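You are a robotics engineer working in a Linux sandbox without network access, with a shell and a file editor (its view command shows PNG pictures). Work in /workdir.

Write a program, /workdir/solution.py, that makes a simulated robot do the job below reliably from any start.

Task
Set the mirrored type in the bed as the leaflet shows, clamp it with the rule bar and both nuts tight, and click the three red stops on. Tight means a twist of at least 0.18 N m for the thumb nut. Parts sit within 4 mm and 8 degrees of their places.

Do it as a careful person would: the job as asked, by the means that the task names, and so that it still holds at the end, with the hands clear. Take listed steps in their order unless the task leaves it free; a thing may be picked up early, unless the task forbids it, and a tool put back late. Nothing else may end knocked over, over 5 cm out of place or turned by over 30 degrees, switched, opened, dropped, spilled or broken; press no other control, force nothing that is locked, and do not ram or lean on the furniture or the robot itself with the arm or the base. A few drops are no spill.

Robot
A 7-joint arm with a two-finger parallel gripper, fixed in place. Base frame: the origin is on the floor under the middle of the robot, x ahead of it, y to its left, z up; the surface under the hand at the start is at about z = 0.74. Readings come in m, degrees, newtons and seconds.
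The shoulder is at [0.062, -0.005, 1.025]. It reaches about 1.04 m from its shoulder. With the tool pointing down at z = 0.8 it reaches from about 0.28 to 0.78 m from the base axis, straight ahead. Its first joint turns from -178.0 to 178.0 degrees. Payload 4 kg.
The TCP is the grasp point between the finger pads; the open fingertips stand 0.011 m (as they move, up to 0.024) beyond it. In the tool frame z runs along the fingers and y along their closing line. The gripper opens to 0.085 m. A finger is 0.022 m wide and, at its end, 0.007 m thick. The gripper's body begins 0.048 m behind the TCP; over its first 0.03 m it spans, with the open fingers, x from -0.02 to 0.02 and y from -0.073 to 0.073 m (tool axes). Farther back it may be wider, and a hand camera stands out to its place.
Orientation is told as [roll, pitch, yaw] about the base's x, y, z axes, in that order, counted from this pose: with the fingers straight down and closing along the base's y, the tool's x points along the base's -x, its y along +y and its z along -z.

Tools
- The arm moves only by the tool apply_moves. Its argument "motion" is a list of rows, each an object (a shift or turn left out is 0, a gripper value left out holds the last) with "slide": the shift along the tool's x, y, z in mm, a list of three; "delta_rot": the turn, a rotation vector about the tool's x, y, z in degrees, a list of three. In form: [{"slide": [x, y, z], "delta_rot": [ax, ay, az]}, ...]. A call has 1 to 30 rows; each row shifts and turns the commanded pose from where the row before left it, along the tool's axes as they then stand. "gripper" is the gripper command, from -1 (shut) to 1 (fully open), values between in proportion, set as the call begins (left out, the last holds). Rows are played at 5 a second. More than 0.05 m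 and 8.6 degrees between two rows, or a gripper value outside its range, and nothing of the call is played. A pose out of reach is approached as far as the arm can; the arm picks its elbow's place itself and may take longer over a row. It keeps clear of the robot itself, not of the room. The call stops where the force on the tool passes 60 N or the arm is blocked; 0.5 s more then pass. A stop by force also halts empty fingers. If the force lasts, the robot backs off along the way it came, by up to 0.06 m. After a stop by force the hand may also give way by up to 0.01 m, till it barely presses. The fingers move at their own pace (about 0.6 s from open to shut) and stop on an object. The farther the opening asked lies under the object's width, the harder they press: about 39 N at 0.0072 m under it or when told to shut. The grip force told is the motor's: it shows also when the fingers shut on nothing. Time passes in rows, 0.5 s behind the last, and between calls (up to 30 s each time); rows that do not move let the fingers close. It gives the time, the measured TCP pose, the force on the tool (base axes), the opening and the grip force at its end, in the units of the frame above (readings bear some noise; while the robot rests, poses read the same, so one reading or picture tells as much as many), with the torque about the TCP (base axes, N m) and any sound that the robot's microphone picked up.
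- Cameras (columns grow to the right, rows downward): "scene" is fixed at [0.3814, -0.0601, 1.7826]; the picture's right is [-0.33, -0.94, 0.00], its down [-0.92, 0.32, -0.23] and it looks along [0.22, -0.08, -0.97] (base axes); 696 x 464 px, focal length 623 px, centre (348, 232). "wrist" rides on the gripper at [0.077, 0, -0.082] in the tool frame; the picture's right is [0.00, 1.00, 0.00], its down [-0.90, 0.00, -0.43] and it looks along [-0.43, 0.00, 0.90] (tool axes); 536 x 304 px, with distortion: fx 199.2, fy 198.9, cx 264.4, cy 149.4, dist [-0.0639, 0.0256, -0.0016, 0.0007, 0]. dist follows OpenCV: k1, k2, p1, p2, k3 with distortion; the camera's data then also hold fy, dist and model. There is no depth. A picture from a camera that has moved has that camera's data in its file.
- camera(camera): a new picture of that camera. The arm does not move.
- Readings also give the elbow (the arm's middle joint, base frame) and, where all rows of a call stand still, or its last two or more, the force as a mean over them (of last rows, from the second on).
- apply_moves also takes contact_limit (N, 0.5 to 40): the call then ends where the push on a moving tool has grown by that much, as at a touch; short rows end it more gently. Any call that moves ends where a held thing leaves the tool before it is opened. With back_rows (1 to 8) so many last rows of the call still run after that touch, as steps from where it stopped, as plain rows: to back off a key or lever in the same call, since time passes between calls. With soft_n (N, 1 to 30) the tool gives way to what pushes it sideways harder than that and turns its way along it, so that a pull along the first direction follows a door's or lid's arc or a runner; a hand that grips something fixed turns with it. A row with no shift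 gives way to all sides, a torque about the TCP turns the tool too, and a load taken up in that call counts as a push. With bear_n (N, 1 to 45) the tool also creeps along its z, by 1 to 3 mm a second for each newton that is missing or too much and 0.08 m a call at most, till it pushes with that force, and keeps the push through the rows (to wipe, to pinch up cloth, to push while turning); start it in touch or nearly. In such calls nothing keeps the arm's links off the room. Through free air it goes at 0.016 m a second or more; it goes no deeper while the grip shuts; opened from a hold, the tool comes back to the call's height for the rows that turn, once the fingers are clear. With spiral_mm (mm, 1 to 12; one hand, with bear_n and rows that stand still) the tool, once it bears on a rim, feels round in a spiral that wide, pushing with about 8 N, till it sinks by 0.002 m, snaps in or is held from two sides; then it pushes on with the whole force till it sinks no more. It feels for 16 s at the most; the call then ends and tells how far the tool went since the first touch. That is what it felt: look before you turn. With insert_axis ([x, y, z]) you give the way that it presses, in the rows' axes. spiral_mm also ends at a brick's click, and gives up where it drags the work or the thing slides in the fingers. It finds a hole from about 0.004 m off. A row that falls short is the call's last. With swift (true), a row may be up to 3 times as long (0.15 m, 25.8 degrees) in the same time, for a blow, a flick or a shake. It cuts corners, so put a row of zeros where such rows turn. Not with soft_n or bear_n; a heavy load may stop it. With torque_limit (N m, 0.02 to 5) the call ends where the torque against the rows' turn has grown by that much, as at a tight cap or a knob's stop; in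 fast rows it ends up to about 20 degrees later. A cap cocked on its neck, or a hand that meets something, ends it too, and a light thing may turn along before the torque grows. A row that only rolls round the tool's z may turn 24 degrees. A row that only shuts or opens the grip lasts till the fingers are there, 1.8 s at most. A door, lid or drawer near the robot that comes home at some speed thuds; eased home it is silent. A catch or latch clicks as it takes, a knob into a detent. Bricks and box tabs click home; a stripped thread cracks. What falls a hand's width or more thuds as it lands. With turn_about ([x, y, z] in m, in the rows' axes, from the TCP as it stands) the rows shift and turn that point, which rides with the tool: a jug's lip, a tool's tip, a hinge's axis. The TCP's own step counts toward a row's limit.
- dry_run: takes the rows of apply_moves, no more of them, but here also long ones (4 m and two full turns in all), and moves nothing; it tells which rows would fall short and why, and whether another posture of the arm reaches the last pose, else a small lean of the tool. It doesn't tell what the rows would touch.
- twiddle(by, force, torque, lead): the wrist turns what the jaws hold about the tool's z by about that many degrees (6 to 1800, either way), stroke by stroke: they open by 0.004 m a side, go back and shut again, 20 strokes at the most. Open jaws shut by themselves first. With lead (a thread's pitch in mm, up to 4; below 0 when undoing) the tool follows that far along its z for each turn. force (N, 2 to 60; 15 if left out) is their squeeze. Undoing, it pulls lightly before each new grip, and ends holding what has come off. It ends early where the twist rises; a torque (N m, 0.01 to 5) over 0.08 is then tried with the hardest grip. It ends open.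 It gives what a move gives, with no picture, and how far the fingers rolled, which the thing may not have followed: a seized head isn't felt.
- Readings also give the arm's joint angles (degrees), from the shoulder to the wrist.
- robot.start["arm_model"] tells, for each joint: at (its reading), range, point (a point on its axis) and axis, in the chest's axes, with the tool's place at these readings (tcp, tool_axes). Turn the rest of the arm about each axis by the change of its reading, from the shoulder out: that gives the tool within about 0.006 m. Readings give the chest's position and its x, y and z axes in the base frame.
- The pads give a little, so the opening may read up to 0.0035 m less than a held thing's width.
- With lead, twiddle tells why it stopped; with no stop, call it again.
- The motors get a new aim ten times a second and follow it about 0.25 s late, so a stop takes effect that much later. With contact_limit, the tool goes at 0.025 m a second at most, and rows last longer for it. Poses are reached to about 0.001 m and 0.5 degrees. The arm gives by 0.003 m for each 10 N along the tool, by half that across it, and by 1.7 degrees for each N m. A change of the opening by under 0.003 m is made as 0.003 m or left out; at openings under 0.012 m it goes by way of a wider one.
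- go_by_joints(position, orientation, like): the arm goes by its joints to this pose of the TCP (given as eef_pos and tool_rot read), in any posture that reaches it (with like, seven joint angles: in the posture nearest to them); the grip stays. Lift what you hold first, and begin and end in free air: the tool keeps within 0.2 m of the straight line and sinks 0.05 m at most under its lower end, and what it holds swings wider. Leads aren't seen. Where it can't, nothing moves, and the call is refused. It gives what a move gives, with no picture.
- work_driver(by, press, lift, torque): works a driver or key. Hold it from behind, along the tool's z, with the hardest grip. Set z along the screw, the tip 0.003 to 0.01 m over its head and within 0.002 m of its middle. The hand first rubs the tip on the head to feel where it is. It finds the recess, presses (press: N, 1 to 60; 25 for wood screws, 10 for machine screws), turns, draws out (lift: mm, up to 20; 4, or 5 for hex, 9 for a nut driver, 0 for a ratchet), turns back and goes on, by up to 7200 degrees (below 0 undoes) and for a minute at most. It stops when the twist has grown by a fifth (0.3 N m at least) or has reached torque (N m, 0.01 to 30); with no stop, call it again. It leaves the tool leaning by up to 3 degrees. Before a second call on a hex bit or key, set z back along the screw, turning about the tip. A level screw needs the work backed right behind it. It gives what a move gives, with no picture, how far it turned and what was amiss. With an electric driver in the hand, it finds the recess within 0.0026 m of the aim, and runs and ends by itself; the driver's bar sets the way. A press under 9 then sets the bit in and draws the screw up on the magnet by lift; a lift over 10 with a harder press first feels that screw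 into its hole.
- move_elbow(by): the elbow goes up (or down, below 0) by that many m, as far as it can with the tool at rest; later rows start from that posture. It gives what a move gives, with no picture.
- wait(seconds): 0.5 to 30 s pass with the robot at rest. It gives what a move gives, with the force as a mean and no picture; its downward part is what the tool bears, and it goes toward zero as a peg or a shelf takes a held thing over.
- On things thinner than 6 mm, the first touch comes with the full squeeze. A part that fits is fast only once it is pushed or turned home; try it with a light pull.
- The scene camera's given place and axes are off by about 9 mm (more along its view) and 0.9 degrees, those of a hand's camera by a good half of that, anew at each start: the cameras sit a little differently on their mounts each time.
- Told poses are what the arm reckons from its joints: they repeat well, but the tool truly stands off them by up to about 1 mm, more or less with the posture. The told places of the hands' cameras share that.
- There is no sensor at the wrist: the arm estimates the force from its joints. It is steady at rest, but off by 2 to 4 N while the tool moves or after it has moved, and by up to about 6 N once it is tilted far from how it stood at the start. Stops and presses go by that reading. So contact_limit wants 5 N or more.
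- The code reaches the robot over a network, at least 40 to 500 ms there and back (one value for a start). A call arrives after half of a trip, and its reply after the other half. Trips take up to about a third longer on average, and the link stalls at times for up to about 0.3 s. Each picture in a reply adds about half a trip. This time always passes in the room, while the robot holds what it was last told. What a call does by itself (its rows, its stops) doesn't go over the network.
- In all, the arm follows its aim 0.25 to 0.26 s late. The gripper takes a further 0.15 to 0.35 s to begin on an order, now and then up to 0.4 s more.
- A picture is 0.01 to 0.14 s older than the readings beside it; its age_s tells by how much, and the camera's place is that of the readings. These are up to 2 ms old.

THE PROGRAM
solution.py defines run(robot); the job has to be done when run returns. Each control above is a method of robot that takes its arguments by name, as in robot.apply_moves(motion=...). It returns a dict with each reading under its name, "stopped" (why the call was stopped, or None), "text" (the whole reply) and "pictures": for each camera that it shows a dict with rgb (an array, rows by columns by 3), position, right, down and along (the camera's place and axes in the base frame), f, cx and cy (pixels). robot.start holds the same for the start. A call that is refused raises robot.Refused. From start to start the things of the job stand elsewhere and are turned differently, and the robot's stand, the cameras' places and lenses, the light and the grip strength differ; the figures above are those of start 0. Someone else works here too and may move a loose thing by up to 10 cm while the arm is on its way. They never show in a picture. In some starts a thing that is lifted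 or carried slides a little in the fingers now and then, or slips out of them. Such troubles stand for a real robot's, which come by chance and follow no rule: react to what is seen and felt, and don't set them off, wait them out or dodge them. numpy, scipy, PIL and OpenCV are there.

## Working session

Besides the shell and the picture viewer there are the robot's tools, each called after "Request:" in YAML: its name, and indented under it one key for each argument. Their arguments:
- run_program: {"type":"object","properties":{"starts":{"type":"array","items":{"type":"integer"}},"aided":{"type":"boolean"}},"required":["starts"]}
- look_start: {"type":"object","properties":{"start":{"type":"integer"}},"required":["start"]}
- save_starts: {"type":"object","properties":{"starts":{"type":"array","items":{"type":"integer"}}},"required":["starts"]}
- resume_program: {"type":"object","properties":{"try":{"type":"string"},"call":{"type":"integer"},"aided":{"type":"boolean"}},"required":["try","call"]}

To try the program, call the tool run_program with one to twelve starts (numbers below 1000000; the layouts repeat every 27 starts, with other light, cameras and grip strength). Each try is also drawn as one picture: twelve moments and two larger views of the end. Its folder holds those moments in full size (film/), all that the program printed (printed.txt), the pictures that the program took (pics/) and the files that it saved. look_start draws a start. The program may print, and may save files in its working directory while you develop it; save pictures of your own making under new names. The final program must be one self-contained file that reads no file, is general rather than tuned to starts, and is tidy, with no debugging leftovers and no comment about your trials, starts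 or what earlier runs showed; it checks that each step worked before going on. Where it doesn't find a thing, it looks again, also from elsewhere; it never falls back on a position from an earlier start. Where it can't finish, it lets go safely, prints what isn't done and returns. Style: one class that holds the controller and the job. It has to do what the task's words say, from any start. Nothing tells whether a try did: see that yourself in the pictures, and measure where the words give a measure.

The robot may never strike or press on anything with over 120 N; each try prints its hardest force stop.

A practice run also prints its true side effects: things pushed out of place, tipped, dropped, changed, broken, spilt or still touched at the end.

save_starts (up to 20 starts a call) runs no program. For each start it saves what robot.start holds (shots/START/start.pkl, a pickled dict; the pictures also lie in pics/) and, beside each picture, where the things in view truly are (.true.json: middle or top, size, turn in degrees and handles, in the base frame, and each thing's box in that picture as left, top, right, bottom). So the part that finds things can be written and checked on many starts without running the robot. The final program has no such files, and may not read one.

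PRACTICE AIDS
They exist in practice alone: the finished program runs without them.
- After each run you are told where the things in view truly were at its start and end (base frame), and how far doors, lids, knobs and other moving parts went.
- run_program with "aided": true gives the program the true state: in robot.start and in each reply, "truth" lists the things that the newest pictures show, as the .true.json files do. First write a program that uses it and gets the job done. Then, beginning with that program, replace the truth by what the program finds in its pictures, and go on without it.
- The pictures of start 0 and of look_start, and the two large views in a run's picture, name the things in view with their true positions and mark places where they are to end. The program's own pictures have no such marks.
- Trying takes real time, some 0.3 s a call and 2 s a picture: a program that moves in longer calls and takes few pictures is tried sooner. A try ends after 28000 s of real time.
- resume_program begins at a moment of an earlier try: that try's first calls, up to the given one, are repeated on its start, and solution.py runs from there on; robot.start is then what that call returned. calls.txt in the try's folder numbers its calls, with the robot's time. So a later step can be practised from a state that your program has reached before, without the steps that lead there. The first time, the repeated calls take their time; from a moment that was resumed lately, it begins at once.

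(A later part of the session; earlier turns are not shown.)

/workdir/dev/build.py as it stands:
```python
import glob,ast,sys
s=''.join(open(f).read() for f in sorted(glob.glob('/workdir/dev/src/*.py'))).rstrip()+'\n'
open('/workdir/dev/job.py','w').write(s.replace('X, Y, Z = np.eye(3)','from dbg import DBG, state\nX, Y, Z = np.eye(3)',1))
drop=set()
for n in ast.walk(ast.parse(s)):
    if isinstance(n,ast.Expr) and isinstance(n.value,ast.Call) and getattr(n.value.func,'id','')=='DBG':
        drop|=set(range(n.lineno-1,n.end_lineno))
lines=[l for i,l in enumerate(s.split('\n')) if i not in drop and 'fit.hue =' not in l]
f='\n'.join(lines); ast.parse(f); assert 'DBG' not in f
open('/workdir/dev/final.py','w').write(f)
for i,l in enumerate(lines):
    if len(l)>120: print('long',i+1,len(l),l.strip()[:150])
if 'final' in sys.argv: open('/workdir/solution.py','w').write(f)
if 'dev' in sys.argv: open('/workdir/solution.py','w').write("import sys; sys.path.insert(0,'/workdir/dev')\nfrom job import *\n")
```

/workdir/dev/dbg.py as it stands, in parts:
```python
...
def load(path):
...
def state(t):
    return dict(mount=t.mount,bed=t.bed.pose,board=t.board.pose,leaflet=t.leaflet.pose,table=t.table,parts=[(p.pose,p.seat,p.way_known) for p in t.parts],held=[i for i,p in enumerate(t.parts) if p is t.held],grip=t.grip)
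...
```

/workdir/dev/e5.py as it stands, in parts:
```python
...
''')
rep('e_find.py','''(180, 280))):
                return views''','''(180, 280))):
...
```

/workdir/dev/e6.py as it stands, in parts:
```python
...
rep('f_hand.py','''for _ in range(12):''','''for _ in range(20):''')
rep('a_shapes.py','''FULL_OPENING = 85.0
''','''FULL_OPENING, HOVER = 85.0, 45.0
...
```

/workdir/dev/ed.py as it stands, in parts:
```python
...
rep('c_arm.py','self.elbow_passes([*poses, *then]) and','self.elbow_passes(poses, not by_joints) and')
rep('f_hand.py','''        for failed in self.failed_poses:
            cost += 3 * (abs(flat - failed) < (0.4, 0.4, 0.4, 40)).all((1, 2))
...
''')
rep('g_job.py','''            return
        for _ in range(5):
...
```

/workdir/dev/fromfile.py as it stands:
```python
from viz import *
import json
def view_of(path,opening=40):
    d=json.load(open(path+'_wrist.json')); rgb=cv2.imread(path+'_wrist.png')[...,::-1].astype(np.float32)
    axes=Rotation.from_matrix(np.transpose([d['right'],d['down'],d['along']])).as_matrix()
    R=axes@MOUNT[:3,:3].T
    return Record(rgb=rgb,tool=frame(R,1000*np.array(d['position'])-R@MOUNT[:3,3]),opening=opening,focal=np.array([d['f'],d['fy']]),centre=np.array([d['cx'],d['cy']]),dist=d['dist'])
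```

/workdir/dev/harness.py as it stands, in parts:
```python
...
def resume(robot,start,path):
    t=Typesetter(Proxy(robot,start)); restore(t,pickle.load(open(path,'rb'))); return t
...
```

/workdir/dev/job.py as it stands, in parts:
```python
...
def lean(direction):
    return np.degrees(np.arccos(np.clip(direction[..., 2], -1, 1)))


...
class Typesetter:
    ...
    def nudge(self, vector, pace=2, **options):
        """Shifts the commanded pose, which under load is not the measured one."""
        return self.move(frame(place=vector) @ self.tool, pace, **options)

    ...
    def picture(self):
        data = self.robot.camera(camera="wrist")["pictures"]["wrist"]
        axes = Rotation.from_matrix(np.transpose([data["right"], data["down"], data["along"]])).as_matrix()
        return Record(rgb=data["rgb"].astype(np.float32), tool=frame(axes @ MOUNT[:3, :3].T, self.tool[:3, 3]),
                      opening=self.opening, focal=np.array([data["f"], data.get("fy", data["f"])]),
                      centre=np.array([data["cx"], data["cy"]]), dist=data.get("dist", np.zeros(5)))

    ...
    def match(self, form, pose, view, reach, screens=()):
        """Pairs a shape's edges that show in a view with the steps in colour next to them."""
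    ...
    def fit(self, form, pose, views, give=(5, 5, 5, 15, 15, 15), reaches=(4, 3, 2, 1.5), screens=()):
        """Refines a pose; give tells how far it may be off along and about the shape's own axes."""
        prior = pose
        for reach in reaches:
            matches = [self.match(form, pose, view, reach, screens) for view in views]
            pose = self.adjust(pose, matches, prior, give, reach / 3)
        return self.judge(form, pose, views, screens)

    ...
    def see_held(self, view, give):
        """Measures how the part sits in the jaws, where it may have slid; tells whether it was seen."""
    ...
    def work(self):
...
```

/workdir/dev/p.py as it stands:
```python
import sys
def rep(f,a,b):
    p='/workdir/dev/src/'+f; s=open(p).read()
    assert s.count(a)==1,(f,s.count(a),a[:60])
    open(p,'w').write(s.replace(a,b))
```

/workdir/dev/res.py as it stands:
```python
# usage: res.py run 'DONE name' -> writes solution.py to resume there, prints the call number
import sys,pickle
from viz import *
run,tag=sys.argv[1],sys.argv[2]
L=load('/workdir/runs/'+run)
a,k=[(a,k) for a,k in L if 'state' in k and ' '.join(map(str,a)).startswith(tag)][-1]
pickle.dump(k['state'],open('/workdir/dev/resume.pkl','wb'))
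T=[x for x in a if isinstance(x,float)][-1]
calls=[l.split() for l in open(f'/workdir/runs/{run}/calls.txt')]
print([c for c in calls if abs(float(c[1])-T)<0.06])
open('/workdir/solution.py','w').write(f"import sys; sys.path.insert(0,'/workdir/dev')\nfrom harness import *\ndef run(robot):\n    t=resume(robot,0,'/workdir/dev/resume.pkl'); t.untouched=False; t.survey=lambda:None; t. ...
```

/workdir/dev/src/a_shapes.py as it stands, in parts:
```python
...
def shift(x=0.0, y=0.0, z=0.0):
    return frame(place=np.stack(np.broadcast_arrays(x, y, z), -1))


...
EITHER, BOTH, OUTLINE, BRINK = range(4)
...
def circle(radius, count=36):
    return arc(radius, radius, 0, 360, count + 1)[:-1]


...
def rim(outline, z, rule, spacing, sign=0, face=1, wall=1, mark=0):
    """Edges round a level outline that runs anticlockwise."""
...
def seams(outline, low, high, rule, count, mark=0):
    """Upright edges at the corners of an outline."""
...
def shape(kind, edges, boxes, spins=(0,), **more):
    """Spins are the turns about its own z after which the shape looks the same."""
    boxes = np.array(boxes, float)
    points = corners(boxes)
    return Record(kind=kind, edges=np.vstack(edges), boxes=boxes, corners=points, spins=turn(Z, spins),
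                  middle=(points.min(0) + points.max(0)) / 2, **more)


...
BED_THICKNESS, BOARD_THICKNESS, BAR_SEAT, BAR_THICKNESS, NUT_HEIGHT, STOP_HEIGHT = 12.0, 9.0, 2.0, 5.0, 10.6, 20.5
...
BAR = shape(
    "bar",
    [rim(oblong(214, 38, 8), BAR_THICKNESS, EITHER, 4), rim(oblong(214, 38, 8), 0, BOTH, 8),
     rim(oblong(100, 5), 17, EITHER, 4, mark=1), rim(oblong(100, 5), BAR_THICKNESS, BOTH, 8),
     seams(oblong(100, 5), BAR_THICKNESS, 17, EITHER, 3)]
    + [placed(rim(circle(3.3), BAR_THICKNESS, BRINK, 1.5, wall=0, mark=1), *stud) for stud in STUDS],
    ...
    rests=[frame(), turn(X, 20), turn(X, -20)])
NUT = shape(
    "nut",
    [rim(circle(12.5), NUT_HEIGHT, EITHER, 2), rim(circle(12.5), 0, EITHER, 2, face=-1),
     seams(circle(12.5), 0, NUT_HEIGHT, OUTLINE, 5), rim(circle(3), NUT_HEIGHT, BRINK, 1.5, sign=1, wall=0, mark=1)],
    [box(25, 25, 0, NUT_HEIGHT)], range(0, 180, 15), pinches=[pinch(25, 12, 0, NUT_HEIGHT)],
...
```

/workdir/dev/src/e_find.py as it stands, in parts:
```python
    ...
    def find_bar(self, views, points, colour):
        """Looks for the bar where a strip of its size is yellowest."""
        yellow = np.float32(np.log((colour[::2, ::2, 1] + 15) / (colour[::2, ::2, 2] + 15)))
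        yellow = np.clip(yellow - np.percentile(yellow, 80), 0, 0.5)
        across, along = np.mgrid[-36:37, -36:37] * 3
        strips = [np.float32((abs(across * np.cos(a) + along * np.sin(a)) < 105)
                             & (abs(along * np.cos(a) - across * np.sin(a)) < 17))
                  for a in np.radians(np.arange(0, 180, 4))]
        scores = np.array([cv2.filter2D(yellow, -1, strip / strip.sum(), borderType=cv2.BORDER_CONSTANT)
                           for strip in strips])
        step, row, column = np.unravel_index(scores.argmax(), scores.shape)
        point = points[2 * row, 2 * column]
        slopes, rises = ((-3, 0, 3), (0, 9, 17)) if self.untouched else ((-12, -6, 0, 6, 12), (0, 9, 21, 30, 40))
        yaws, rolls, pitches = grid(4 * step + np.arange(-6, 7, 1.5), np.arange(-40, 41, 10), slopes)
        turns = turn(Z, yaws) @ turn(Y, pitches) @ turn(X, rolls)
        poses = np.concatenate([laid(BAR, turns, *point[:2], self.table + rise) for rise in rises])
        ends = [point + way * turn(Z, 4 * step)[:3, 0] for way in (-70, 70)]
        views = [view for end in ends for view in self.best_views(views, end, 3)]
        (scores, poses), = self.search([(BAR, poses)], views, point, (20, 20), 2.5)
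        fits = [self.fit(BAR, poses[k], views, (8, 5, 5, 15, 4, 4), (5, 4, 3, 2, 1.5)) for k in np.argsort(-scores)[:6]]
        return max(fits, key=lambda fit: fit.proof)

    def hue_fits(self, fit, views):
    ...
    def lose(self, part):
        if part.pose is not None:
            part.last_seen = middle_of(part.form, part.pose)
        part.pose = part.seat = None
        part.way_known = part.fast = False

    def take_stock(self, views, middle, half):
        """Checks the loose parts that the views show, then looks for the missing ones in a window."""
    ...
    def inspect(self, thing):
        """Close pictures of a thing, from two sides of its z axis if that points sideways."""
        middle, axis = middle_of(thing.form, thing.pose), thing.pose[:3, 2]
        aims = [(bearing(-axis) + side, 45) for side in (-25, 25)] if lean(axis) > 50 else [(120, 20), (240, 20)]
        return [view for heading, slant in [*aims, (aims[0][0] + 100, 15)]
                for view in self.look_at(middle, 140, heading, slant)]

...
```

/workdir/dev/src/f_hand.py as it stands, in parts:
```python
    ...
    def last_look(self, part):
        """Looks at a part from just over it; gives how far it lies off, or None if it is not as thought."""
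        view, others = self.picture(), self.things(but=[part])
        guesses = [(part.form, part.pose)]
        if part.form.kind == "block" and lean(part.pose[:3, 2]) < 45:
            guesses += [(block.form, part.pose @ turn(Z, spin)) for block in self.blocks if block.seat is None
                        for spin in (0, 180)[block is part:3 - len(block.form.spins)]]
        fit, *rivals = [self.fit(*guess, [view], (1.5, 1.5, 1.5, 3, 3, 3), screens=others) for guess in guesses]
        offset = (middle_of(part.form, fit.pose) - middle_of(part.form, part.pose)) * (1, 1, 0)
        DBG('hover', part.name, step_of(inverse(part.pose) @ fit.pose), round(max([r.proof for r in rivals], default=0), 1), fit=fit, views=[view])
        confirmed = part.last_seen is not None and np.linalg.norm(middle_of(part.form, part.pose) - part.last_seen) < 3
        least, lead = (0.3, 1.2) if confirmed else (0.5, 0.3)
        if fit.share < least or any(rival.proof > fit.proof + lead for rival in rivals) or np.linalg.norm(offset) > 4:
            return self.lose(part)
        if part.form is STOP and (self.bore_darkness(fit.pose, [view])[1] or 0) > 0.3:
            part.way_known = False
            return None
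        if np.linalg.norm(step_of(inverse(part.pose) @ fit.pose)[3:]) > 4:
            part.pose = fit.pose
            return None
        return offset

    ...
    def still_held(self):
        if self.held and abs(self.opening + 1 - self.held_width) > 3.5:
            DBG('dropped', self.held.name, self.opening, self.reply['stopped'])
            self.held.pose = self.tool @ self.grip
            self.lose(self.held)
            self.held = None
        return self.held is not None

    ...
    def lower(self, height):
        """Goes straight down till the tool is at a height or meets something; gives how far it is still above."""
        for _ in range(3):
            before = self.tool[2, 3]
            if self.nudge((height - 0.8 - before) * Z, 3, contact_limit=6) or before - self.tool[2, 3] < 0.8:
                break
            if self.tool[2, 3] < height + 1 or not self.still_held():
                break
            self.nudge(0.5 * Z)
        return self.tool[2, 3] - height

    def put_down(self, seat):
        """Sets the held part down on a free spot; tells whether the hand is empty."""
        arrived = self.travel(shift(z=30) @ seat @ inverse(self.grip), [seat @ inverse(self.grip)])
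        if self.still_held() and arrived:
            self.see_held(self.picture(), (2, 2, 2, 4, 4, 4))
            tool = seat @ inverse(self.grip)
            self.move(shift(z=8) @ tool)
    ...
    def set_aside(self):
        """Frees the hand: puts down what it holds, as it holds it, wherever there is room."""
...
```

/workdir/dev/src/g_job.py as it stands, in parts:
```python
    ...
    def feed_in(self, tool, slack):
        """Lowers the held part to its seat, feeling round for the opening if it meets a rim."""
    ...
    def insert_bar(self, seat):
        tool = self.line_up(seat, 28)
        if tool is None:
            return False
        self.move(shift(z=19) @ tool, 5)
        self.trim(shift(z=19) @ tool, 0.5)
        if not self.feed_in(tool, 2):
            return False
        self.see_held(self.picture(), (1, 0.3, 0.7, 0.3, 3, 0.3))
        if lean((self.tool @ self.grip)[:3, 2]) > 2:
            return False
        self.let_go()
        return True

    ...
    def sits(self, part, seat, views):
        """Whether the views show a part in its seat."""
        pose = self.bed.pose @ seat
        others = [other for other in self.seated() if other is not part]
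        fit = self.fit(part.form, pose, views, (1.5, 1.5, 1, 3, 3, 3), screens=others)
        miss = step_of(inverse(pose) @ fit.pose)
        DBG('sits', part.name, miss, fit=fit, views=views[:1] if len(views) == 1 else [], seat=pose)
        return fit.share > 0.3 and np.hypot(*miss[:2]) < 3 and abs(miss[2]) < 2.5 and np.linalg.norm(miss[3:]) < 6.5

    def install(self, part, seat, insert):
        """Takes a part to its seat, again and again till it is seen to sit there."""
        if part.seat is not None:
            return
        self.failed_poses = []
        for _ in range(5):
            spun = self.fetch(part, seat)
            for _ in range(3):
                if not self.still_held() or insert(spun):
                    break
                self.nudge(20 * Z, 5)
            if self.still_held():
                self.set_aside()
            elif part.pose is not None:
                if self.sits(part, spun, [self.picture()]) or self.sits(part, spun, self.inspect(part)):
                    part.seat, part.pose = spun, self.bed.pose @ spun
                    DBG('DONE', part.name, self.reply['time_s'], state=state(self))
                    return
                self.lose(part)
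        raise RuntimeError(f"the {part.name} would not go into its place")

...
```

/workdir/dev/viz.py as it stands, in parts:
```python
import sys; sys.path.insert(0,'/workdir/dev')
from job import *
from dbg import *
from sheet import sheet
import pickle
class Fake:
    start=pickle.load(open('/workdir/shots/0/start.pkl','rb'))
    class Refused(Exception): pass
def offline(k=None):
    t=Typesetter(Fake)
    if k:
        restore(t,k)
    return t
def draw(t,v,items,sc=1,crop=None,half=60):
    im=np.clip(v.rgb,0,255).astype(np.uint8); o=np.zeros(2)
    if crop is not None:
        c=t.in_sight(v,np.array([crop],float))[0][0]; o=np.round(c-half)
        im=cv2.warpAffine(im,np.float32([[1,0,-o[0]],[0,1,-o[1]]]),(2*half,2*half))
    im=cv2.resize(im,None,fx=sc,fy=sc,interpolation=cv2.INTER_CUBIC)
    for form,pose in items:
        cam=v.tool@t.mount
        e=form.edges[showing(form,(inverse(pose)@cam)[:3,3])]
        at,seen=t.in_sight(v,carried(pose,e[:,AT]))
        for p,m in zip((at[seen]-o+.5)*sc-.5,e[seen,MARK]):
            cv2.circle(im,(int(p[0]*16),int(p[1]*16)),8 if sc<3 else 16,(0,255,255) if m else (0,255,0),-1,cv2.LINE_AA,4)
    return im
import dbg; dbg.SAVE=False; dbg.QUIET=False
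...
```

View /workdir/dev/a.png

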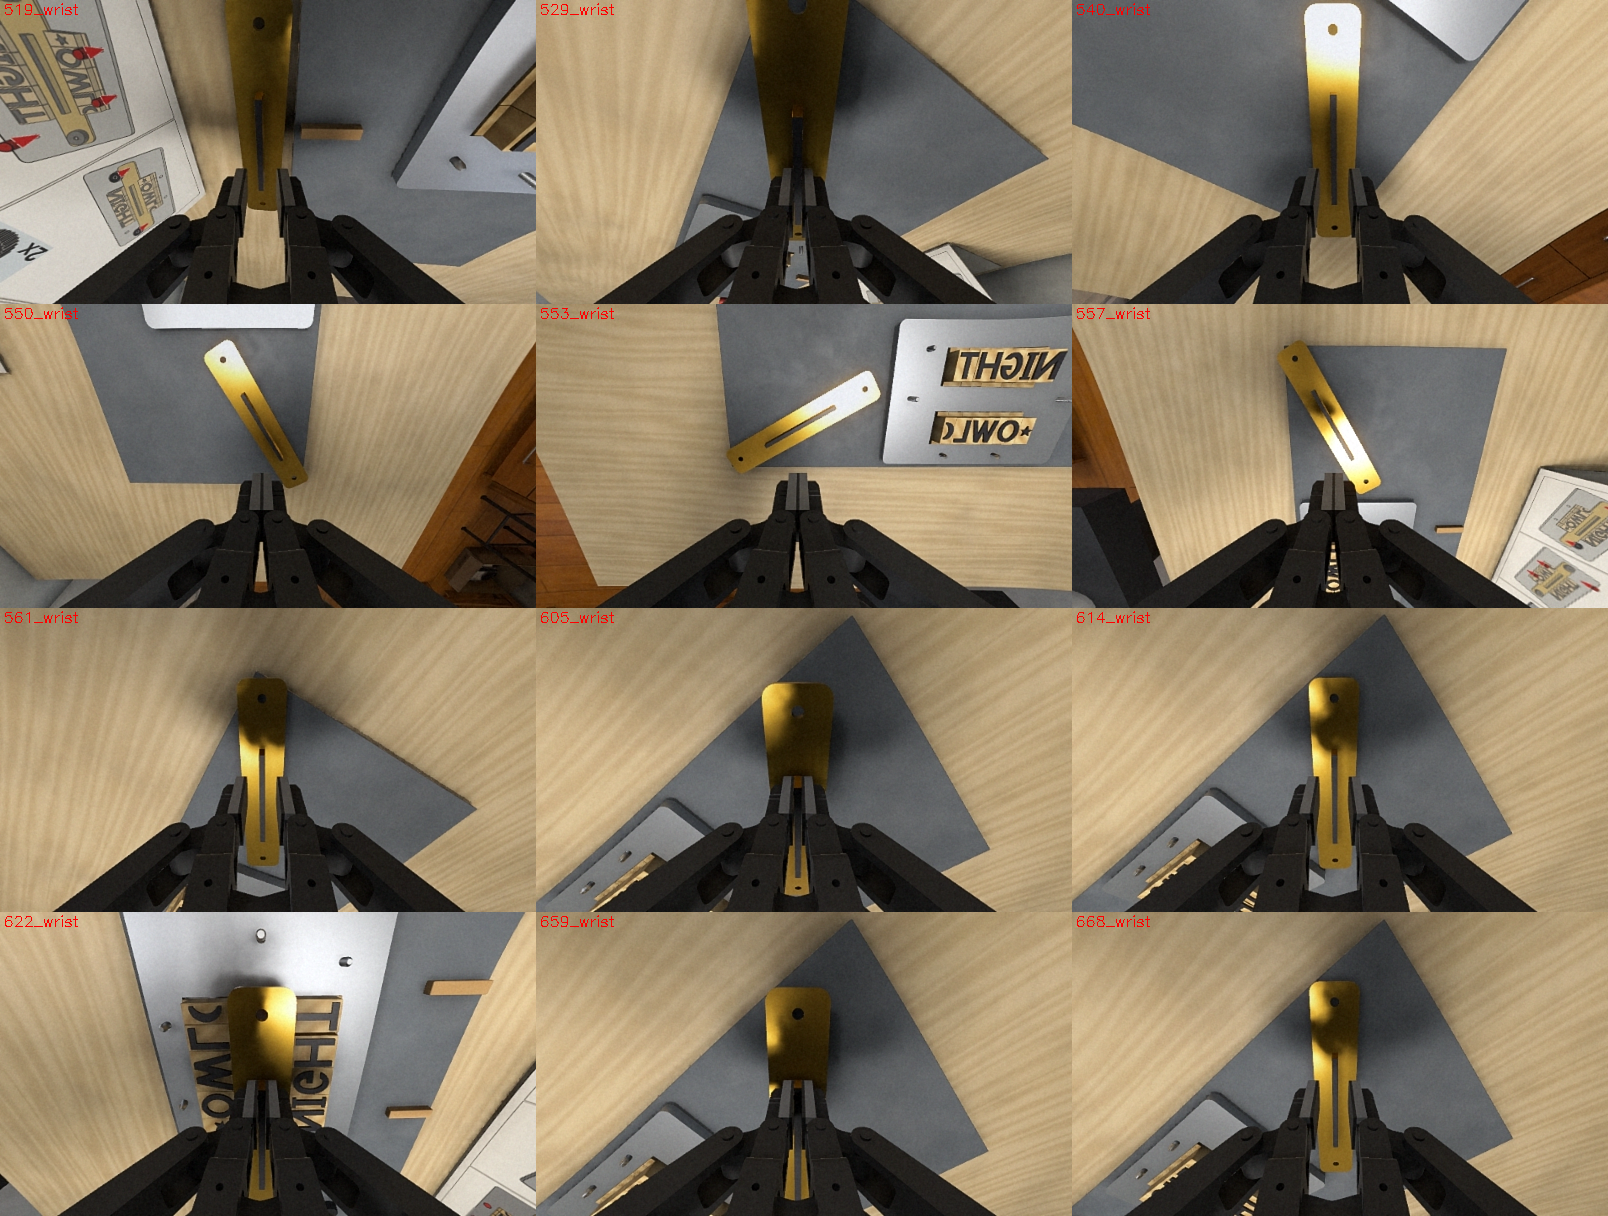

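```bash
cd /workdir/dev
python - <<'EOF'
import glob,re,numpy as np
rows={}
for f in glob.glob('/workdir/runs/02*_start*/dbg.txt'):
    for l in open(f):
        m=re.match(r'sits (.*?) \[(.*?)\].* s([\d.]+) m([\d.]+) n(\d+)',l)
        if m:
            k=m[1].split()[-1]; k=k if k in('bar','nut','stop') else 'block'
            rows.setdefault(k,[]).append([*map(float,m[2].split()),float(m[3]),float(m[4]),int(m[5])])
np.set_printoptions(precision=2,suppress=True,linewidth=150)
for k,r in rows.items():
    r=np.array(r); print(k,len(r))
    for q in (0.1,1,50,99,99.9): print('  ',q,np.percentile(r,q,axis=0))
r=np.array(rows['block']); print(r[abs(r[:,3])>2.5])
EOF
grep -h '^hover rule\|^bar ' ../runs/02*_start*/dbg.txt | sed 's/.* p\([0-9.]* s[0-9.]* m[0-9.]*\).*/\1/' | sort -n | awk 'NR<8 || NR%15==0' | tr '\n' ';'; echo; grep -h '^held.* bar ' ../runs/02*_start*/dbg.txt | sed 's/.* p\([0-9.]* s[0-9.]* m[0-9.]*\).*/\1/' | sort -n | awk 'NR<8 || NR%15==0' | tr '\n' ';'
```

```text
block 1090
   0.1 [-1.68 -0.98 -1.38 -2.62 -2.64 -1.78  0.55  0.48 77.  ]
   1 [-1.17 -0.63 -1.07 -2.24 -2.07 -1.14  0.59  0.59 87.  ]
   50 [  0.03  -0.01  -0.14  -0.07  -0.07  -0.08   0.71   0.84 293.  ]
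   99 [  0.96   0.68   0.83   1.74   2.31   0.81   0.81   0.93 583.11]
   99.9 [  1.16   0.87   0.93   2.08   3.4    1.37   0.83   0.95 591.64]
bar 82
   0.1 [ -0.56  -0.84  -1.67  -1.12  -1.49  -0.42   0.65   0.67 151.08]
   1 [ -0.56  -0.82  -1.44  -1.11  -0.63  -0.29   0.67   0.71 151.81]
   50 [  0.15   0.54  -0.49   0.09   0.07  -0.06   0.77   0.82 475.  ]
   99 [  0.7    0.93   0.64   1.1    0.47   0.34   0.84   0.9  540.52]
   99.9 [  0.84   0.94   0.77   1.27   0.56   0.47   0.84   0.9  546.35]
nut 165
   0.1 [-0.83 -1.03 -1.72 -1.23 -1.76 -0.71  0.49  0.   62.  ]
   1 [-0.65 -0.99 -1.12 -0.95 -1.6  -0.69  0.51  0.   62.  ]
   50 [  0.03   0.02  -0.13   0.06   0.01   0.08   0.69   0.15 158.  ]
   99 [  0.74   0.58   1.68   1.37   1.38   0.95   0.8    0.48 230.44]
   99.9 [  0.8    0.72   3.35   1.45   1.78   1.36   0.81   0.52 239.69]
stop 172
   0.1 [-0.96 -0.88 -1.16 -1.1  -1.84 -3.52  0.61  0.   64.17]
   1 [-0.79 -0.59 -0.86 -1.06 -1.47 -1.45  0.62  0.   65.  ]
   50 [ 0.03  0.08 -0.11 -0.04  0.01  0.02  0.79  0.   67.  ]
   99 [  0.85   0.94   0.55   1.26   1.72   1.17   0.88   0.   201.  ]
   99.9 [  1.04   1.11   0.64   1.72   1.78   4.39   0.89   0.   201.  ]
[[ -0.04  -0.75  -0.45  -2.63   0.29  -0.06   0.63   0.73 481.  ]
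 [  0.19  -0.69  -1.09  -2.57  -0.07  -0.11   0.69   0.9  362.  ]
 [  0.4   -0.52  -0.12  -2.66  -0.33  -0.21   0.66   0.71 468.  ]]
7.6 s0.78 m0.79;7.7 s0.82 m0.79;7.7 s0.82 m0.83;7.8 s0.80 m0.78;7.8 s0.80 m0.80;7.8 s0.80 m0.82;7.8 s0.83 m0.81;8.0 s0.83 m0.84;8.7 s0.87 m0.88;17.0 s0.76 m0.83;19.1 s0.83 m0.86;
3.9 s0.57 m0.57;4.2 s0.59 m0.56;4.2 s0.60 m0.61;4.3 s0.61 m0.64;4.5 s0.62 m0.58;4.5 s0.62 m0.64;4.5 s0.63 m0.71;5.0 s0.67 m0.66;5.4 s0.67 m0.74;5.7 s0.72 m0.76;6.5 s0.77 m0.79;
```

```bash
cd /workdir/dev; for f in ../runs/02*_start*/dbg.txt; do awk '/^held.* bar /{b=1;next} /^bed/{next} b&&/^lowered/{printf "%s ",$2; next} b&&/^spiral/{printf "S "; next} {b=0}' $f; done; echo
python - <<'EOF'
from p import rep
rep('e_find.py','''        fits = [self.fit(BAR, poses[k], views, (8, 5, 5, 15, 4, 4), (5, 4, 3, 2, 1.5)) for k in np.argsort(-scores)[:6]]
        return max(fits, key=lambda fit: fit.proof)
''','''
        def best_fit(guesses):
            fits = (self.fit(BAR, guess, views, (8, 5, 5, 15, 4, 4), (5, 4, 3, 2, 1.5)) for guess in guesses)
            return max(fits, key=lambda fit: fit.proof)

        return best_fit(best_fit(poses[np.argsort(-scores)[:6]]).pose @ BAR_SLIDES)
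''')
rep('a_shapes.py','''NUT = shape(
    "nut",
    [rim(circle(12.5), NUT_HEIGHT, EITHER, 2), rim(circle(12.5), 0, EITHER, 2, face=-1),
     seams(circle(12.5), 0, NUT_HEIGHT, OUTLINE, 5), rim(circle(3), NUT_HEIGHT, BRINK, 1.5, sign=1, wall=0, mark=1)],''','''BAR_SLIDES = shift(np.arange(-84, 85, 6))  # The bar's long edges fit wherever it is put along them.
NUT = shape(
    "nut",
    [rim(circle(12.5), NUT_HEIGHT, EITHER, 2), rim(circle(12.5), 0, EITHER, 2, face=-1),
     seams(circle(12.5), 0, NUT_HEIGHT, OUTLINE, 5)]
    + [rim(circle(3), z, BRINK, 1.5, sign=face, face=face, wall=0, mark=1) for z, face in ((NUT_HEIGHT, 1), (0, -1))],''')
rep('f_hand.py','''        fit, *rivals = [self.fit(''','''        if part is self.bar:
            guesses += [(BAR, part.pose @ slide) for slide in BAR_SLIDES if abs(slide[0, 3]) > 10]
        fit, *rivals = [self.fit(''')
rep('g_job.py','''            for _ in range(3):
                if not self.still_held() or insert(spun):
                    break
                self.nudge(20 * Z, 5)
            if self.still_held():
                self.set_aside()
            elif part.pose is not None:
                if self.sits(part, spun, [self.picture()]) or self.sits(part, spun, self.inspect(part)):
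                    part.seat, part.pose = spun, self.bed.pose @ spun
                    DBG('DONE', part.name, self.reply['time_s'], state=state(self))
                    return
                self.lose(part)
''','''            for _ in range(3):
                inserted = self.still_held() and insert(spun)
                if inserted or not self.still_held():
                    break
                self.nudge(20 * Z, 5)
            else:
                self.set_aside()
                self.lose(part)
            if inserted:
                if self.sits(part, spun, [self.picture()]) or self.sits(part, spun, self.inspect(part)):
                    part.seat, part.pose = spun, self.bed.pose @ spun
                    DBG('DONE', part.name, self.reply['time_s'], state=state(self))
                    return
                self.lose(part)
''')
rep('g_job.py','''        for _ in range(5):
            spun = self.fetch''','''        for _ in range(7):
            spun = self.fetch''')
EOF
python build.py dev; cat src/b_vision.py | sed -n 1,68p | grep -n "def showing" -A14
cat > w7.py <<'EOF'
from fromfile import *
import time
t=offline(pickle.load(open('resume.pkl','rb'))); t.untouched=False
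V=[view_of(f'../runs/025_start191/pics/{n}',0) for n in (550,553,557)]
t.bar.last_seen=np.array([568.,349,760]); t.bar.pose=None
t0=time.time()
t.take_stock(V,np.array([568.,349,740]),(250,250)); print(time.time()-t0)
good=t.bar.pose
v=view_of(f'../runs/025_start191/pics/561',19)
t.picture=lambda:v
for dx in (0,3,6,9,13,20,40,-40):
    t.bar.pose=good@shift(dx); t.bar.last_seen=None; print(dx,t.last_look(t.bar))
EOF
python w7.py
```

```text
0.2 0.2 0.1 -0.1 -0.1 0.3 -0.4 0.1 0.4 2.0 S 1.5 0.1 3.5 S 3.2 S 3.3 S 0.1 0.4 -0.2 0.0 0.2 0.8 -0.0 0.1 0.6 -0.4 0.0 -0.6 -0.1 0.0 0.0 0.3 
31:def showing(form, eye):
32-    """Which edges of a shape show from an eye, or from each of several, given in the shape's frame."""
33-    edges = form.edges
34-    face, wall = [eye @ edges[:, side].T > (edges[:, side] * edges[:, AT]).sum(1) for side in (FACE, WALL)]
35-    shows = np.choose(edges[:, RULE].astype(int), [face | wall, face & wall, face ^ wall, face & ~wall])
36-    return shows & ~hidden(edges[:, AT], eye, form.boxes) if form.kind in ("block", "bar") else shows
37-
38-
39-def nearest_edges(view, at, normal, sign, reach):
40-    """Looks along each normal for a step in colour; gives its offset in pixels and its contrast."""
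41-    offsets = np.arange(-reach - 2, reach + 2.01, 0.5)
42-    line = at[:, None] + offsets[:, None] * normal[:, None]
43-    across = normal[:, None, ::-1] * (1, -1)
44-    profile = sum(sampled(view.rgb, line + k * across, cv2.INTER_CUBIC) for k in (-1, 0, 1)) / 3
45-    slope = 2 * gaussian_filter1d(profile, 1.2, axis=1, order=1)
bar bar [568.7 348.7 756.9] y119 t1 p22.0 s0.88 m0.82 n1215
4.632739782333374
hover rule bar [ 0.29  0.76  0.53 -0.46  0.16 -0.08] 6.0 bar [567.9 348.6 757.5] y119 t0 p9.0 s0.88 m0.91 n187
0 [-0.87 -0.13  0.  ]
hover rule bar [-2.59  0.76  0.7  -0.46  0.1  -0.08] 6.2 bar [567.8 348.7 757.7] y119 t0 p9.0 s0.88 m0.91 n187
3 [ 0.55 -2.64  0.  ]
hover rule bar [-0.38  0.74  1.84 -0.42  1.44 -0.04] 7.6 bar [565.2 353.4 758.8] y119 t1 p7.1 s0.75 m0.75 n183
6 None
hover rule bar [-1.32  0.74  1.04 -0.44  0.44 -0.09] 9.0 bar [564.3 355.1 758. ] y119 t0 p6.0 s0.67 m0.68 n187
9 None
hover rule bar [-0.44  0.74  0.68 -0.44  0.2  -0.09] 9.0 bar [561.9 359.3 757.7] y119 t0 p5.5 s0.63 m0.63 n184
13 None
hover rule bar [ 0.81  0.73  0.9  -0.42  1.   -0.1 ] 9.0 bar [557.8 366.6 757.9] y119 t1 p5.0 s0.59 m0.59 n185
20 None
hover rule bar [-0.21  0.74  0.35 -0.2  -1.   -0.28] 9.0 bar [548.6 382.9 757.4] y119 t1 p3.8 s0.52 m0.57 n169
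40 None
hover rule bar [ 0.17  0.82  0.48 -0.39 -0.5  -0.06] 9.0 bar [587.5 313.5 757.4] y119 t1 p5.2 s0.64 m0.59 n154
-40 None
```

```bash
cd /workdir/runs; for f in 02*_start*/dbg.txt; do if awk '/^held.* bar /{b=1;next} /^bed/{next} b&&/^lowered/{next} b&&/^spiral/{s=1} {b=0} END{exit !s}' $f; then echo $f; grep -n -A14 -m1 '^hover rule' $f | sed 's/np.float[0-9]*//g; s/array//' | cut -c1-150;  grep -n -B8 -A1 '^DONE rule' $f | cut -c1-150; fi; done
```

```text
020_start128/dbg.txt
128:hover rule bar [-0.74 -0.4   0.23  0.24 -0.28  0.12] 0 bar [765.2 -94.4 748.9] y80 t0 p7.9 s0.81 m0.81 n180
129-closed [-0.68 -0.07  0.02  0.04  0.23  0.08] 4.8 5
130-held [ 0.28  0.08 -0.51 -0.12 -1.41  0.28] bar [553.   24.7 799.9] y91 t1 p5.2 s0.70 m0.77 n113
131-bed [ 0.04 -0.02 -0.02 -0.    0.    0.  ] 0.8 99
132-lowered 2.0 [ 0.24 -0.3  -2.04 -0.01 -0.51 -0.08] [-1.1 -0.8  2.6]
133-spiral [ 0.64  1.4  -1.93  1.39 -0.41  0.12] stopped in row 3: it sank and bears again, or is held from two sides; the commanded pose is now the m
134-held [ 0.21 -0.04 -0.41 -0.08 -0.69  0.02] bar [553.6  25.  798.8] y90 t1 p5.5 s0.73 m0.78 n113
135-bed [-0.13 -0.2  -0.21 -0.    0.   -0.01] 0.77 99
136-lowered 1.5 [ 0.88 -0.38 -1.5  -0.02 -0.8  -0.12] [-0.6 -0.1  3. ]
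137-held [ 0.07  0.1   0.17 -0.02 -0.31  0.06] bar [553.2  24.  773. ] y91 t1 p5.0 s0.68 m0.74 n112
138-sits rule bar [-0.01 -0.47 -0.11 -0.6   0.13 -0.  ] bar [553.4  24.4 771.3] y90 t1 p6.4 s0.74 m0.81 n154
139-DONE rule bar 760.8
140-hover first nut [-0.08  0.18 -0.01  0.44  0.39 -0.26] 0 nut [ 636.7 -318.   745.4] y172 t0 p5.8 s0.84 m0.71 n80
141-closed [ 0.03 -0.15  0.47 -0.09  0.18 -0.08] 24.3 25
142-held [-0.31  0.09 -0.21 -0.01 -0.27  0.  ] nut [554.9 -67.8 798.1] y75 t0 p4.1 s0.67 m0.58 n73
131-bed [ 0.04 -0.02 -0.02 -0.    0.    0.  ] 0.8 99
132-lowered 2.0 [ 0.24 -0.3  -2.04 -0.01 -0.51 -0.08] [-1.1 -0.8  2.6]
133-spiral [ 0.64  1.4  -1.93  1.39 -0.41  0.12] stopped in row 3: it sank and bears again, or is held from two sides; the commanded pose is now the m
134-held [ 0.21 -0.04 -0.41 -0.08 -0.69  0.02] bar [553.6  25.  798.8] y90 t1 p5.5 s0.73 m0.78 n113
135-bed [-0.13 -0.2  -0.21 -0.    0.   -0.01] 0.77 99
136-lowered 1.5 [ 0.88 -0.38 -1.5  -0.02 -0.8  -0.12] [-0.6 -0.1  3. ]
137-held [ 0.07  0.1   0.17 -0.02 -0.31  0.06] bar [553.2  24.  773. ] y91 t1 p5.0 s0.68 m0.74 n112
138-sits rule bar [-0.01 -0.47 -0.11 -0.6   0.13 -0.  ] bar [553.4  24.4 771.3] y90 t1 p6.4 s0.74 m0.81 n154
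139:DONE rule bar 760.8
140-hover first nut [-0.08  0.18 -0.01  0.44  0.39 -0.26] 0 nut [ 636.7 -318.   745.4] y172 t0 p5.8 s0.84 m0.71 n80
020_start131/dbg.txt
150:hover rule bar [-0.64  0.93  1.02  0.91  0.18  0.23] 0 bar [807.   36.7 764.9] y111 t1 p8.8 s0.87 m0.89 n182
151-closed [ 0.21 -0.27 -0.27 -0.11 -0.07  0.05] 4.8 5
152-held [-0.02  0.12  1.54  0.39 -0.15  0.14] bar [617.9 204.8 787.3] y-60 t1 p6.8 s0.83 m0.79 n118
153-put 0.2 [-0.4 -0.1 -2. ]
154-hover rule bar [ 0.82 -0.36  0.87 -0.96 -0.46  0.49] 0 bar [618.7 204.3 757.4] y-60 t1 p8.4 s0.85 m0.83 n181
155-closed [-0.11 -0.39  0.24  0.   -0.2   0.2 ] 4.8 5
156-held [-0.14 -0.26 -0.74  0.09 -2.32 -0.12] bar [569.4 -28.3 799.3] y-86 t3 p4.7 s0.65 m0.71 n117
157-bed [-0.22 -0.07 -0.14  0.   -0.   -0.09] 0.66 124
158-lowered 3.5 [ 0.49  0.46 -3.46  0.26  0.26  0.08] [-0.5 -0.9 -3.4]
159-spiral [ 0.4  -2.06 -3.85 -1.34  0.26  0.08] stopped in row 3: it sank and bears again, or is held from two sides; the commanded pose is now the m
160-held [ 0.62 -0.   -0.29  0.11 -2.21 -0.07] bar [570.2 -28.6 799. ] y-86 t2 p4.7 s0.65 m0.71 n115
161-bed [-0.34 -0.2  -0.04  0.   -0.    0.02] 0.65 125
162-lowered 3.2 [ 0.42  0.3  -3.17 -0.17 -1.45  0.32] [ 0.9 -1.1 -2.7]
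163-spiral [ 0.42 -2.01 -3.46 -1.67 -1.55  0.3 ] stopped in row 3: it sank and bears again, or is held from two sides; the commanded pose is now the m
164-held [-0.06  0.04 -0.31  0.05 -0.46  0.06] bar [570.8 -28.4 798.5] y-86 t1 p4.5 s0.63 m0.71 n116
169-put 0.2 [ 0.  -1.  -3.8]
170-hover rule bar [ 0.04 -0.29  0.6  -0.77 -0.39  0.03] 0 bar [618.2 204.9 757.1] y-60 t1 p8.4 s0.84 m0.83 n183
171-closed [ 0.08 -0.54  0.34  0.   -0.2   0.3 ] 4.8 5
172-held [-0.2  -0.06  0.12  0.07  0.35  0.12] bar [569.9 -28.8 798.7] y94 t1 p5.3 s0.70 m0.69 n116
173-bed [ 0.17 -0.28  0.15 -0.   -0.    0.03] 0.54 91
174-lowered 0.1 [ 0.52 -0.03 -0.07  0.08 -0.14 -0.07] [ 0.3 -2.2 -3.4]
175-held [ 0.03 -0.03 -0.07 -0.01  0.09 -0.01] bar [569.8 -29.1 770.8] y94 t0 p5.0 s0.67 m0.66 n116
176-sits rule bar [-0.56  0.28  0.03  0.02 -0.09  0.17] bar [569.6 -29.1 770.7] y94 t0 p7.0 s0.76 m0.75 n171
177:DONE rule bar 861.2
178-hover first nut [-0.09 -0.27 -0.05 -0.16  0.88  0.04] 0 nut [ 756.5 -185.9  753.6] y67 t0 p5.3 s0.78 m0.70 n79
```

```bash
cd /workdir/dev; python - <<'EOF'
from p import rep
rep('g_job.py','''        if not self.feed_in(tool, 2):
            return False
        self.see_held(self.picture(), (1, 0.3, 0.7, 0.3, 3, 0.3))
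        if lean((self.tool @ self.grip)[:3, 2]) > 2:''','''        if not self.feed_in(tool, 4.5):
            return False
        self.see_held(self.picture(), (1, 0.3, 0.7, 0.3, 3, 0.3))
        if lean((self.tool @ self.grip)[:3, 2]) > 3:''')
rep('g_job.py','''        return fit.share > 0.3 and np.hypot(*miss[:2]) < 3 and abs(miss[2]) < 2.5 and np.linalg.norm(miss[3:]) < 6.5''',
'''        return fit.share > 0.3 and (abs(miss) < (2.5, 2.5, 2.5, 3.5, 5, 5.5)).all()''')
EOF
python build.py dev; grep -n 'DONE\|dropped\|^seek' ../runs/026_start195/dbg.txt | tail -12 | cut -c1-120; python res.py 026_start195 'DONE rule bar'; sed -n '505,535p' ../runs/026_start195/calls.txt | tr '\n' '|'
```

```text
117:dropped moon 0.0 None
118:seek moon [461.2  118.31 740.54]
133:DONE moon 649.1
152:DONE rule bar 700.8
156:dropped first nut 0.0 stopped in row 3: the held thing left the tool; the commanded pose is now the measured one
157:seek first nut [ 606.76 -301.24  740.54]
168:DONE first nut 891.6
178:DONE second nut 1075.1
214:DONE tight 1764.0
230:seek first nut [422.95 -57.   740.54]
270:seek first nut [514.46  73.62 740.54]
279:seek first nut [462.   -48.59 740.54]
[['497', '700.8', 's', 'apply_moves']]
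505 715.1 s apply_moves|506 716.3 s apply_moves|507 717.4 s apply_moves|508 717.5 s dry_run|509 719.7 s apply_moves|510 719.8 s camera|511 719.9 s dry_run|512 723.5 s apply_moves|513 723.6 s camera|514 723.8 s dry_run|515 727.3 s apply_moves|516 727.4 s camera|517 729.7 s apply_moves|518 729.8 s dry_run|519 731.6 s apply_moves|520 731.7 s camera|521 732.9 s apply_moves|522 734.7 s apply_moves|523 735.9 s apply_moves|524 737.0 s apply_moves|525 738.2 s apply_moves|526 738.4 s dry_run|527 742.5 s apply_moves|528 742.6 s camera|529 744.1 s apply_moves|530 745.7 s apply_moves|531 770.3 s twiddle|532 771.3 s apply_moves|533 829.2 s twiddle|534 830.2 s apply_moves|535 887.8 s twiddle|
```

```bash
cat > /workdir/solution.py <<'EOF'
import sys; sys.path.insert(0,'/workdir/dev')
from harness import *
def run(robot):
    t=resume(robot,0,'/workdir/dev/resume.pkl'); t.untouched=False; t.survey=lambda:None
    t.lose(t.nuts[0]); t.nuts[0].last_seen=np.array([606.,-301,750])
    t.set_type=lambda:None
    orig=t.all_sit; n=[0]
    def all_sit():
        n[0]+=1
        return True if n[0]==1 else orig()
    t.all_sit=all_sit
    t.work()
EOF
```

```text
(no output)
```

Request:
resume_program:
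  try: "026_start195"
  call: 507

```text
start 195: the program ran to its end; ended at 1711 s after 387 calls; force stops 0; side effects: none; picture: runs/032_start195/film.png
truly, at the start (base frame, m): type bed middle [0.461, 0.027, 0.764], turned -114.0 degrees; letter n block middle [0.699, 0.374, 0.752], turned 97.0 degrees; letter i block middle [0.463, 0.28, 0.761], turned 2.0 degrees; letter g block middle [0.477, -0.197, 0.761], turned -90.0 degrees; letter h block middle [0.647, 0.254, 0.761], turned 1.0 degrees; letter t block middle [0.572, 0.283, 0.761], turned 142.0 degrees; star block middle [0.725, 0.234, 0.761], turned -117.0 degrees; letter o block middle [0.524, 0.37, 0.752], turned 176.0 degrees; letter w block middle [0.588, 0.216, 0.761], turned 40.0 degrees; letter l block middle [0.591, 0.368, 0.749], turned 55.0 degrees; moon block middle [0.524, 0.222, 0.761], turned 119.0 degrees; brass rule bar middle [0.768, 0.052, 0.749], turned -100.0 degrees; thumb nut middle [0.606, -0.302, 0.751], turned -46.0 degrees; thumb nut middle [0.597, -0.22, 0.754], turned -128.0 degrees; lay stop middle [0.46, -0.15, 0.756], turned 108.0 degrees; lay stop middle [0.659, -0.168, 0.756], turned -172.0 degrees
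truly, at the end (base frame, m): type bed middle [0.46, 0.027, 0.764], turned -115.0 degrees; letter n block middle [0.475, -0.027, 0.768], turned -115.0 degrees; letter i block middle [0.483, -0.009, 0.768], turned 65.0 degrees; letter g block middle [0.491, 0.007, 0.768], turned -115.0 degrees; letter h block middle [0.501, 0.03, 0.768], turned 65.0 degrees; letter t block middle [0.511, 0.051, 0.769], turned -115.0 degrees; star block middle [0.408, -0.002, 0.768], turned -115.0 degrees; letter o block middle [0.417, 0.018, 0.768], turned 65.0 degrees; letter w block middle [0.43, 0.046, 0.768], turned -115.0 degrees; letter l block middle [0.441, 0.07, 0.768], turned -115.0 degrees; moon block middle [0.448, 0.085, 0.769], turned -114.0 degrees; brass rule bar middle [0.461, 0.027, 0.771], turned 65.0 degrees; thumb nut middle [0.422, -0.056, 0.773], turned -139.0 degrees; thumb nut middle [0.499, 0.111, 0.773], turned -74.0 degrees; lay stop middle [0.543, 0.075, 0.772], turned 113.0 degrees; lay stop middle [0.41, 0.09, 0.772], turned -29.0 degrees
The type is set and clamped, and the stops are on.
```

```bash
cd /workdir/runs/032_start195; grep -v '^peak\|^locate\|^closed\|^bed \|^put\|^calib\|^press' dbg.txt | sed 's/np.float[0-9]*//g; s/array//' | cut -c1-130 | head -40
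```

```text
seek first nut [ 606.  -301.   740.2]
hover first nut [-0.12 -0.44  0.3   0.29  2.36 -0.12] 0 nut [ 575.1 -317.5  745.6] y173 t2 p5.1 s0.76 m0.68 n79
held [-0.19  0.14  0.12  0.   -0.33  0.  ] nut [423.3 -56.5 798.7] y-114 t0 p4.0 s0.68 m0.56 n62
lowered -0.8 [ 0.24  0.4   0.84 -0.3  -0.09  0.17] [2.  1.5 1.5]
held [-0.31  0.25  0.48  1.6   0.73 -0.18] nut [ 487.7 -259.3  784.4] y-120 t2 p3.8 s0.66 m0.60 n62
regrasp first nut ((3.6), 25, (60.0), ([ 486., -264.,  762.]), (90.0))
hover first nut [ 0.04 -0.3  -0.39 -0.03 -0.11  0.03] 0 nut [ 486.7 -258.8  755.2] y150 t180 p5.6 s0.81 m0.71 n79
held [ 2.66 -0.03  1.45  0.64 -0.39  0.38] nut [ 487.9 -258.6  789.5] y137 t90 p3.7 s0.64 m0.14 n64
regrasp first nut ((3.8), 25, (30.0), ([ 487., -259.,  750.]), (0.0))
hover first nut [-0.88  1.58 -0.63  0.12 -1.13 -0.  ] 0 nut [ 488.7 -259.7  761.1] y80 t91 p4.5 s0.70 m0.09 n76
held [-1.59  0.2   0.98  0.07 -1.25  0.18] nut [ 488.7 -258.1  786.1] y-140 t2 p4.3 s0.74 m0.52 n59
hover first nut [ 0.04  0.18  0.17 -0.16  0.07 -0.02] 0 nut [ 487.1 -260.   755. ] y-140 t0 p5.5 s0.80 m0.71 n80
held [-0.3  -0.2  -0.22  0.02 -0.44  0.01] nut [423.2 -57.2 798.2] y51 t0 p4.8 s0.73 m0.59 n80
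lowered 2.8 [-0.18 -0.37 -2.85 -0.07 -0.22  0.17] [ 2.8 -0.8 -0.1]
twiddle 480 0.3 [91.66 -0.96 37.57] 480.0 None None
twiddle 720 0.3 [92.39 -0.63 33.07] 720.0 None None
twiddle 708.0 0.3 [91.66 -0.96 32.47] 708.0 None None
sits first nut [-0.63  1.15  0.21  0.22 -0.41 -0.25] nut [421.7 -56.7 773.7] y51 t0 p5.0 s0.76 m0.30 n79
DONE first nut 1008.3
hover second nut [ 0.16 -0.46  0.1  -0.1   0.41  0.51] 0 nut [ 597.2 -219.5  754.6] y-16 t0 p5.2 s0.77 m0.64 n81
held [-0.13 -0.09  0.01  0.02  0.09  0.  ] nut [497.4 111.8 798.6] y51 t0 p4.1 s0.71 m0.60 n59
lowered 3.5 [ 0.11  0.17 -3.47  0.03 -0.14 -0.06] [0.5 1.1 1.4]
twiddle 480 0.3 [-91.58   0.9   39.41] 480.0 None None
twiddle 720 0.3 [-91.74   0.51  32.91] 720.0 None None
twiddle 708.0 0.3 [-91.67   0.86  33.71] 708.0 None None
sits second nut [-0.32 -0.1   0.22  0.79  0.37 -0.52] nut [497.9 110.9 773.6] y51 t1 p4.5 s0.70 m0.29 n79
DONE second nut 1189.0
twiddle 480 0.2 [91.31  0.12 31.82] 376.0 the twist at the wrist rose to the torque asked for None
twiddle 480 0.2 [-91.35   0.13  33.99] 118.0 the twist at the wrist rose to the torque asked for None
twiddle 240 0.36 [92.04  0.67 34.21] 11.0 the twist at the wrist rose to the torque asked for None
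twiddle 240 0.36 [-91.96   0.04  33.51] 240.0 None None
twiddle 240 0.23 [-91.76   0.57  33.41] 12.0 the twist at the wrist rose to the torque asked for None
twiddle 240 0.36 [92.08  0.78 34.66] 11.0 the twist at the wrist rose to the torque asked for None
twiddle 240 0.36 [-91.77  -0.09  34.2 ] 22.0 the twist at the wrist rose to the torque asked for None
DONE tight 1369.0
sits N [-0.14  0.34 -0.48  1.34  1.03  0.24] N [475.4 -26.9 767.1] y-114 t2 p10.2 s0.73 m0.80 n432
sits I [ 0.62 -0.09 -0.55  0.3  -1.19 -0.27] I [483.   -9.4 767. ] y-115 t1 p6.6 s0.65 m0.77 n252
sits G [ 0.37  0.11 -0.58  0.28 -0.53 -1.29] G [490.9   7.5 767. ] y-116 t1 p9.4 s0.74 m0.87 n347
sits H [-0.39 -0.45 -0.57 -2.07  0.53 -0.52] H [501.   29.8 767. ] y65 t2 p10.3 s0.75 m0.89 n393
sits T [-0.14  0.36 -0.6   1.57  0.35 -0.25] T [510.8  51.6 766.9] y-115 t1 p10.0 s0.78 m0.90 n329
```

```bash
cd /workdir/dev; python build.py dev; cat /workdir/solution.py
```

```text
import sys; sys.path.insert(0,'/workdir/dev')
from job import *
```

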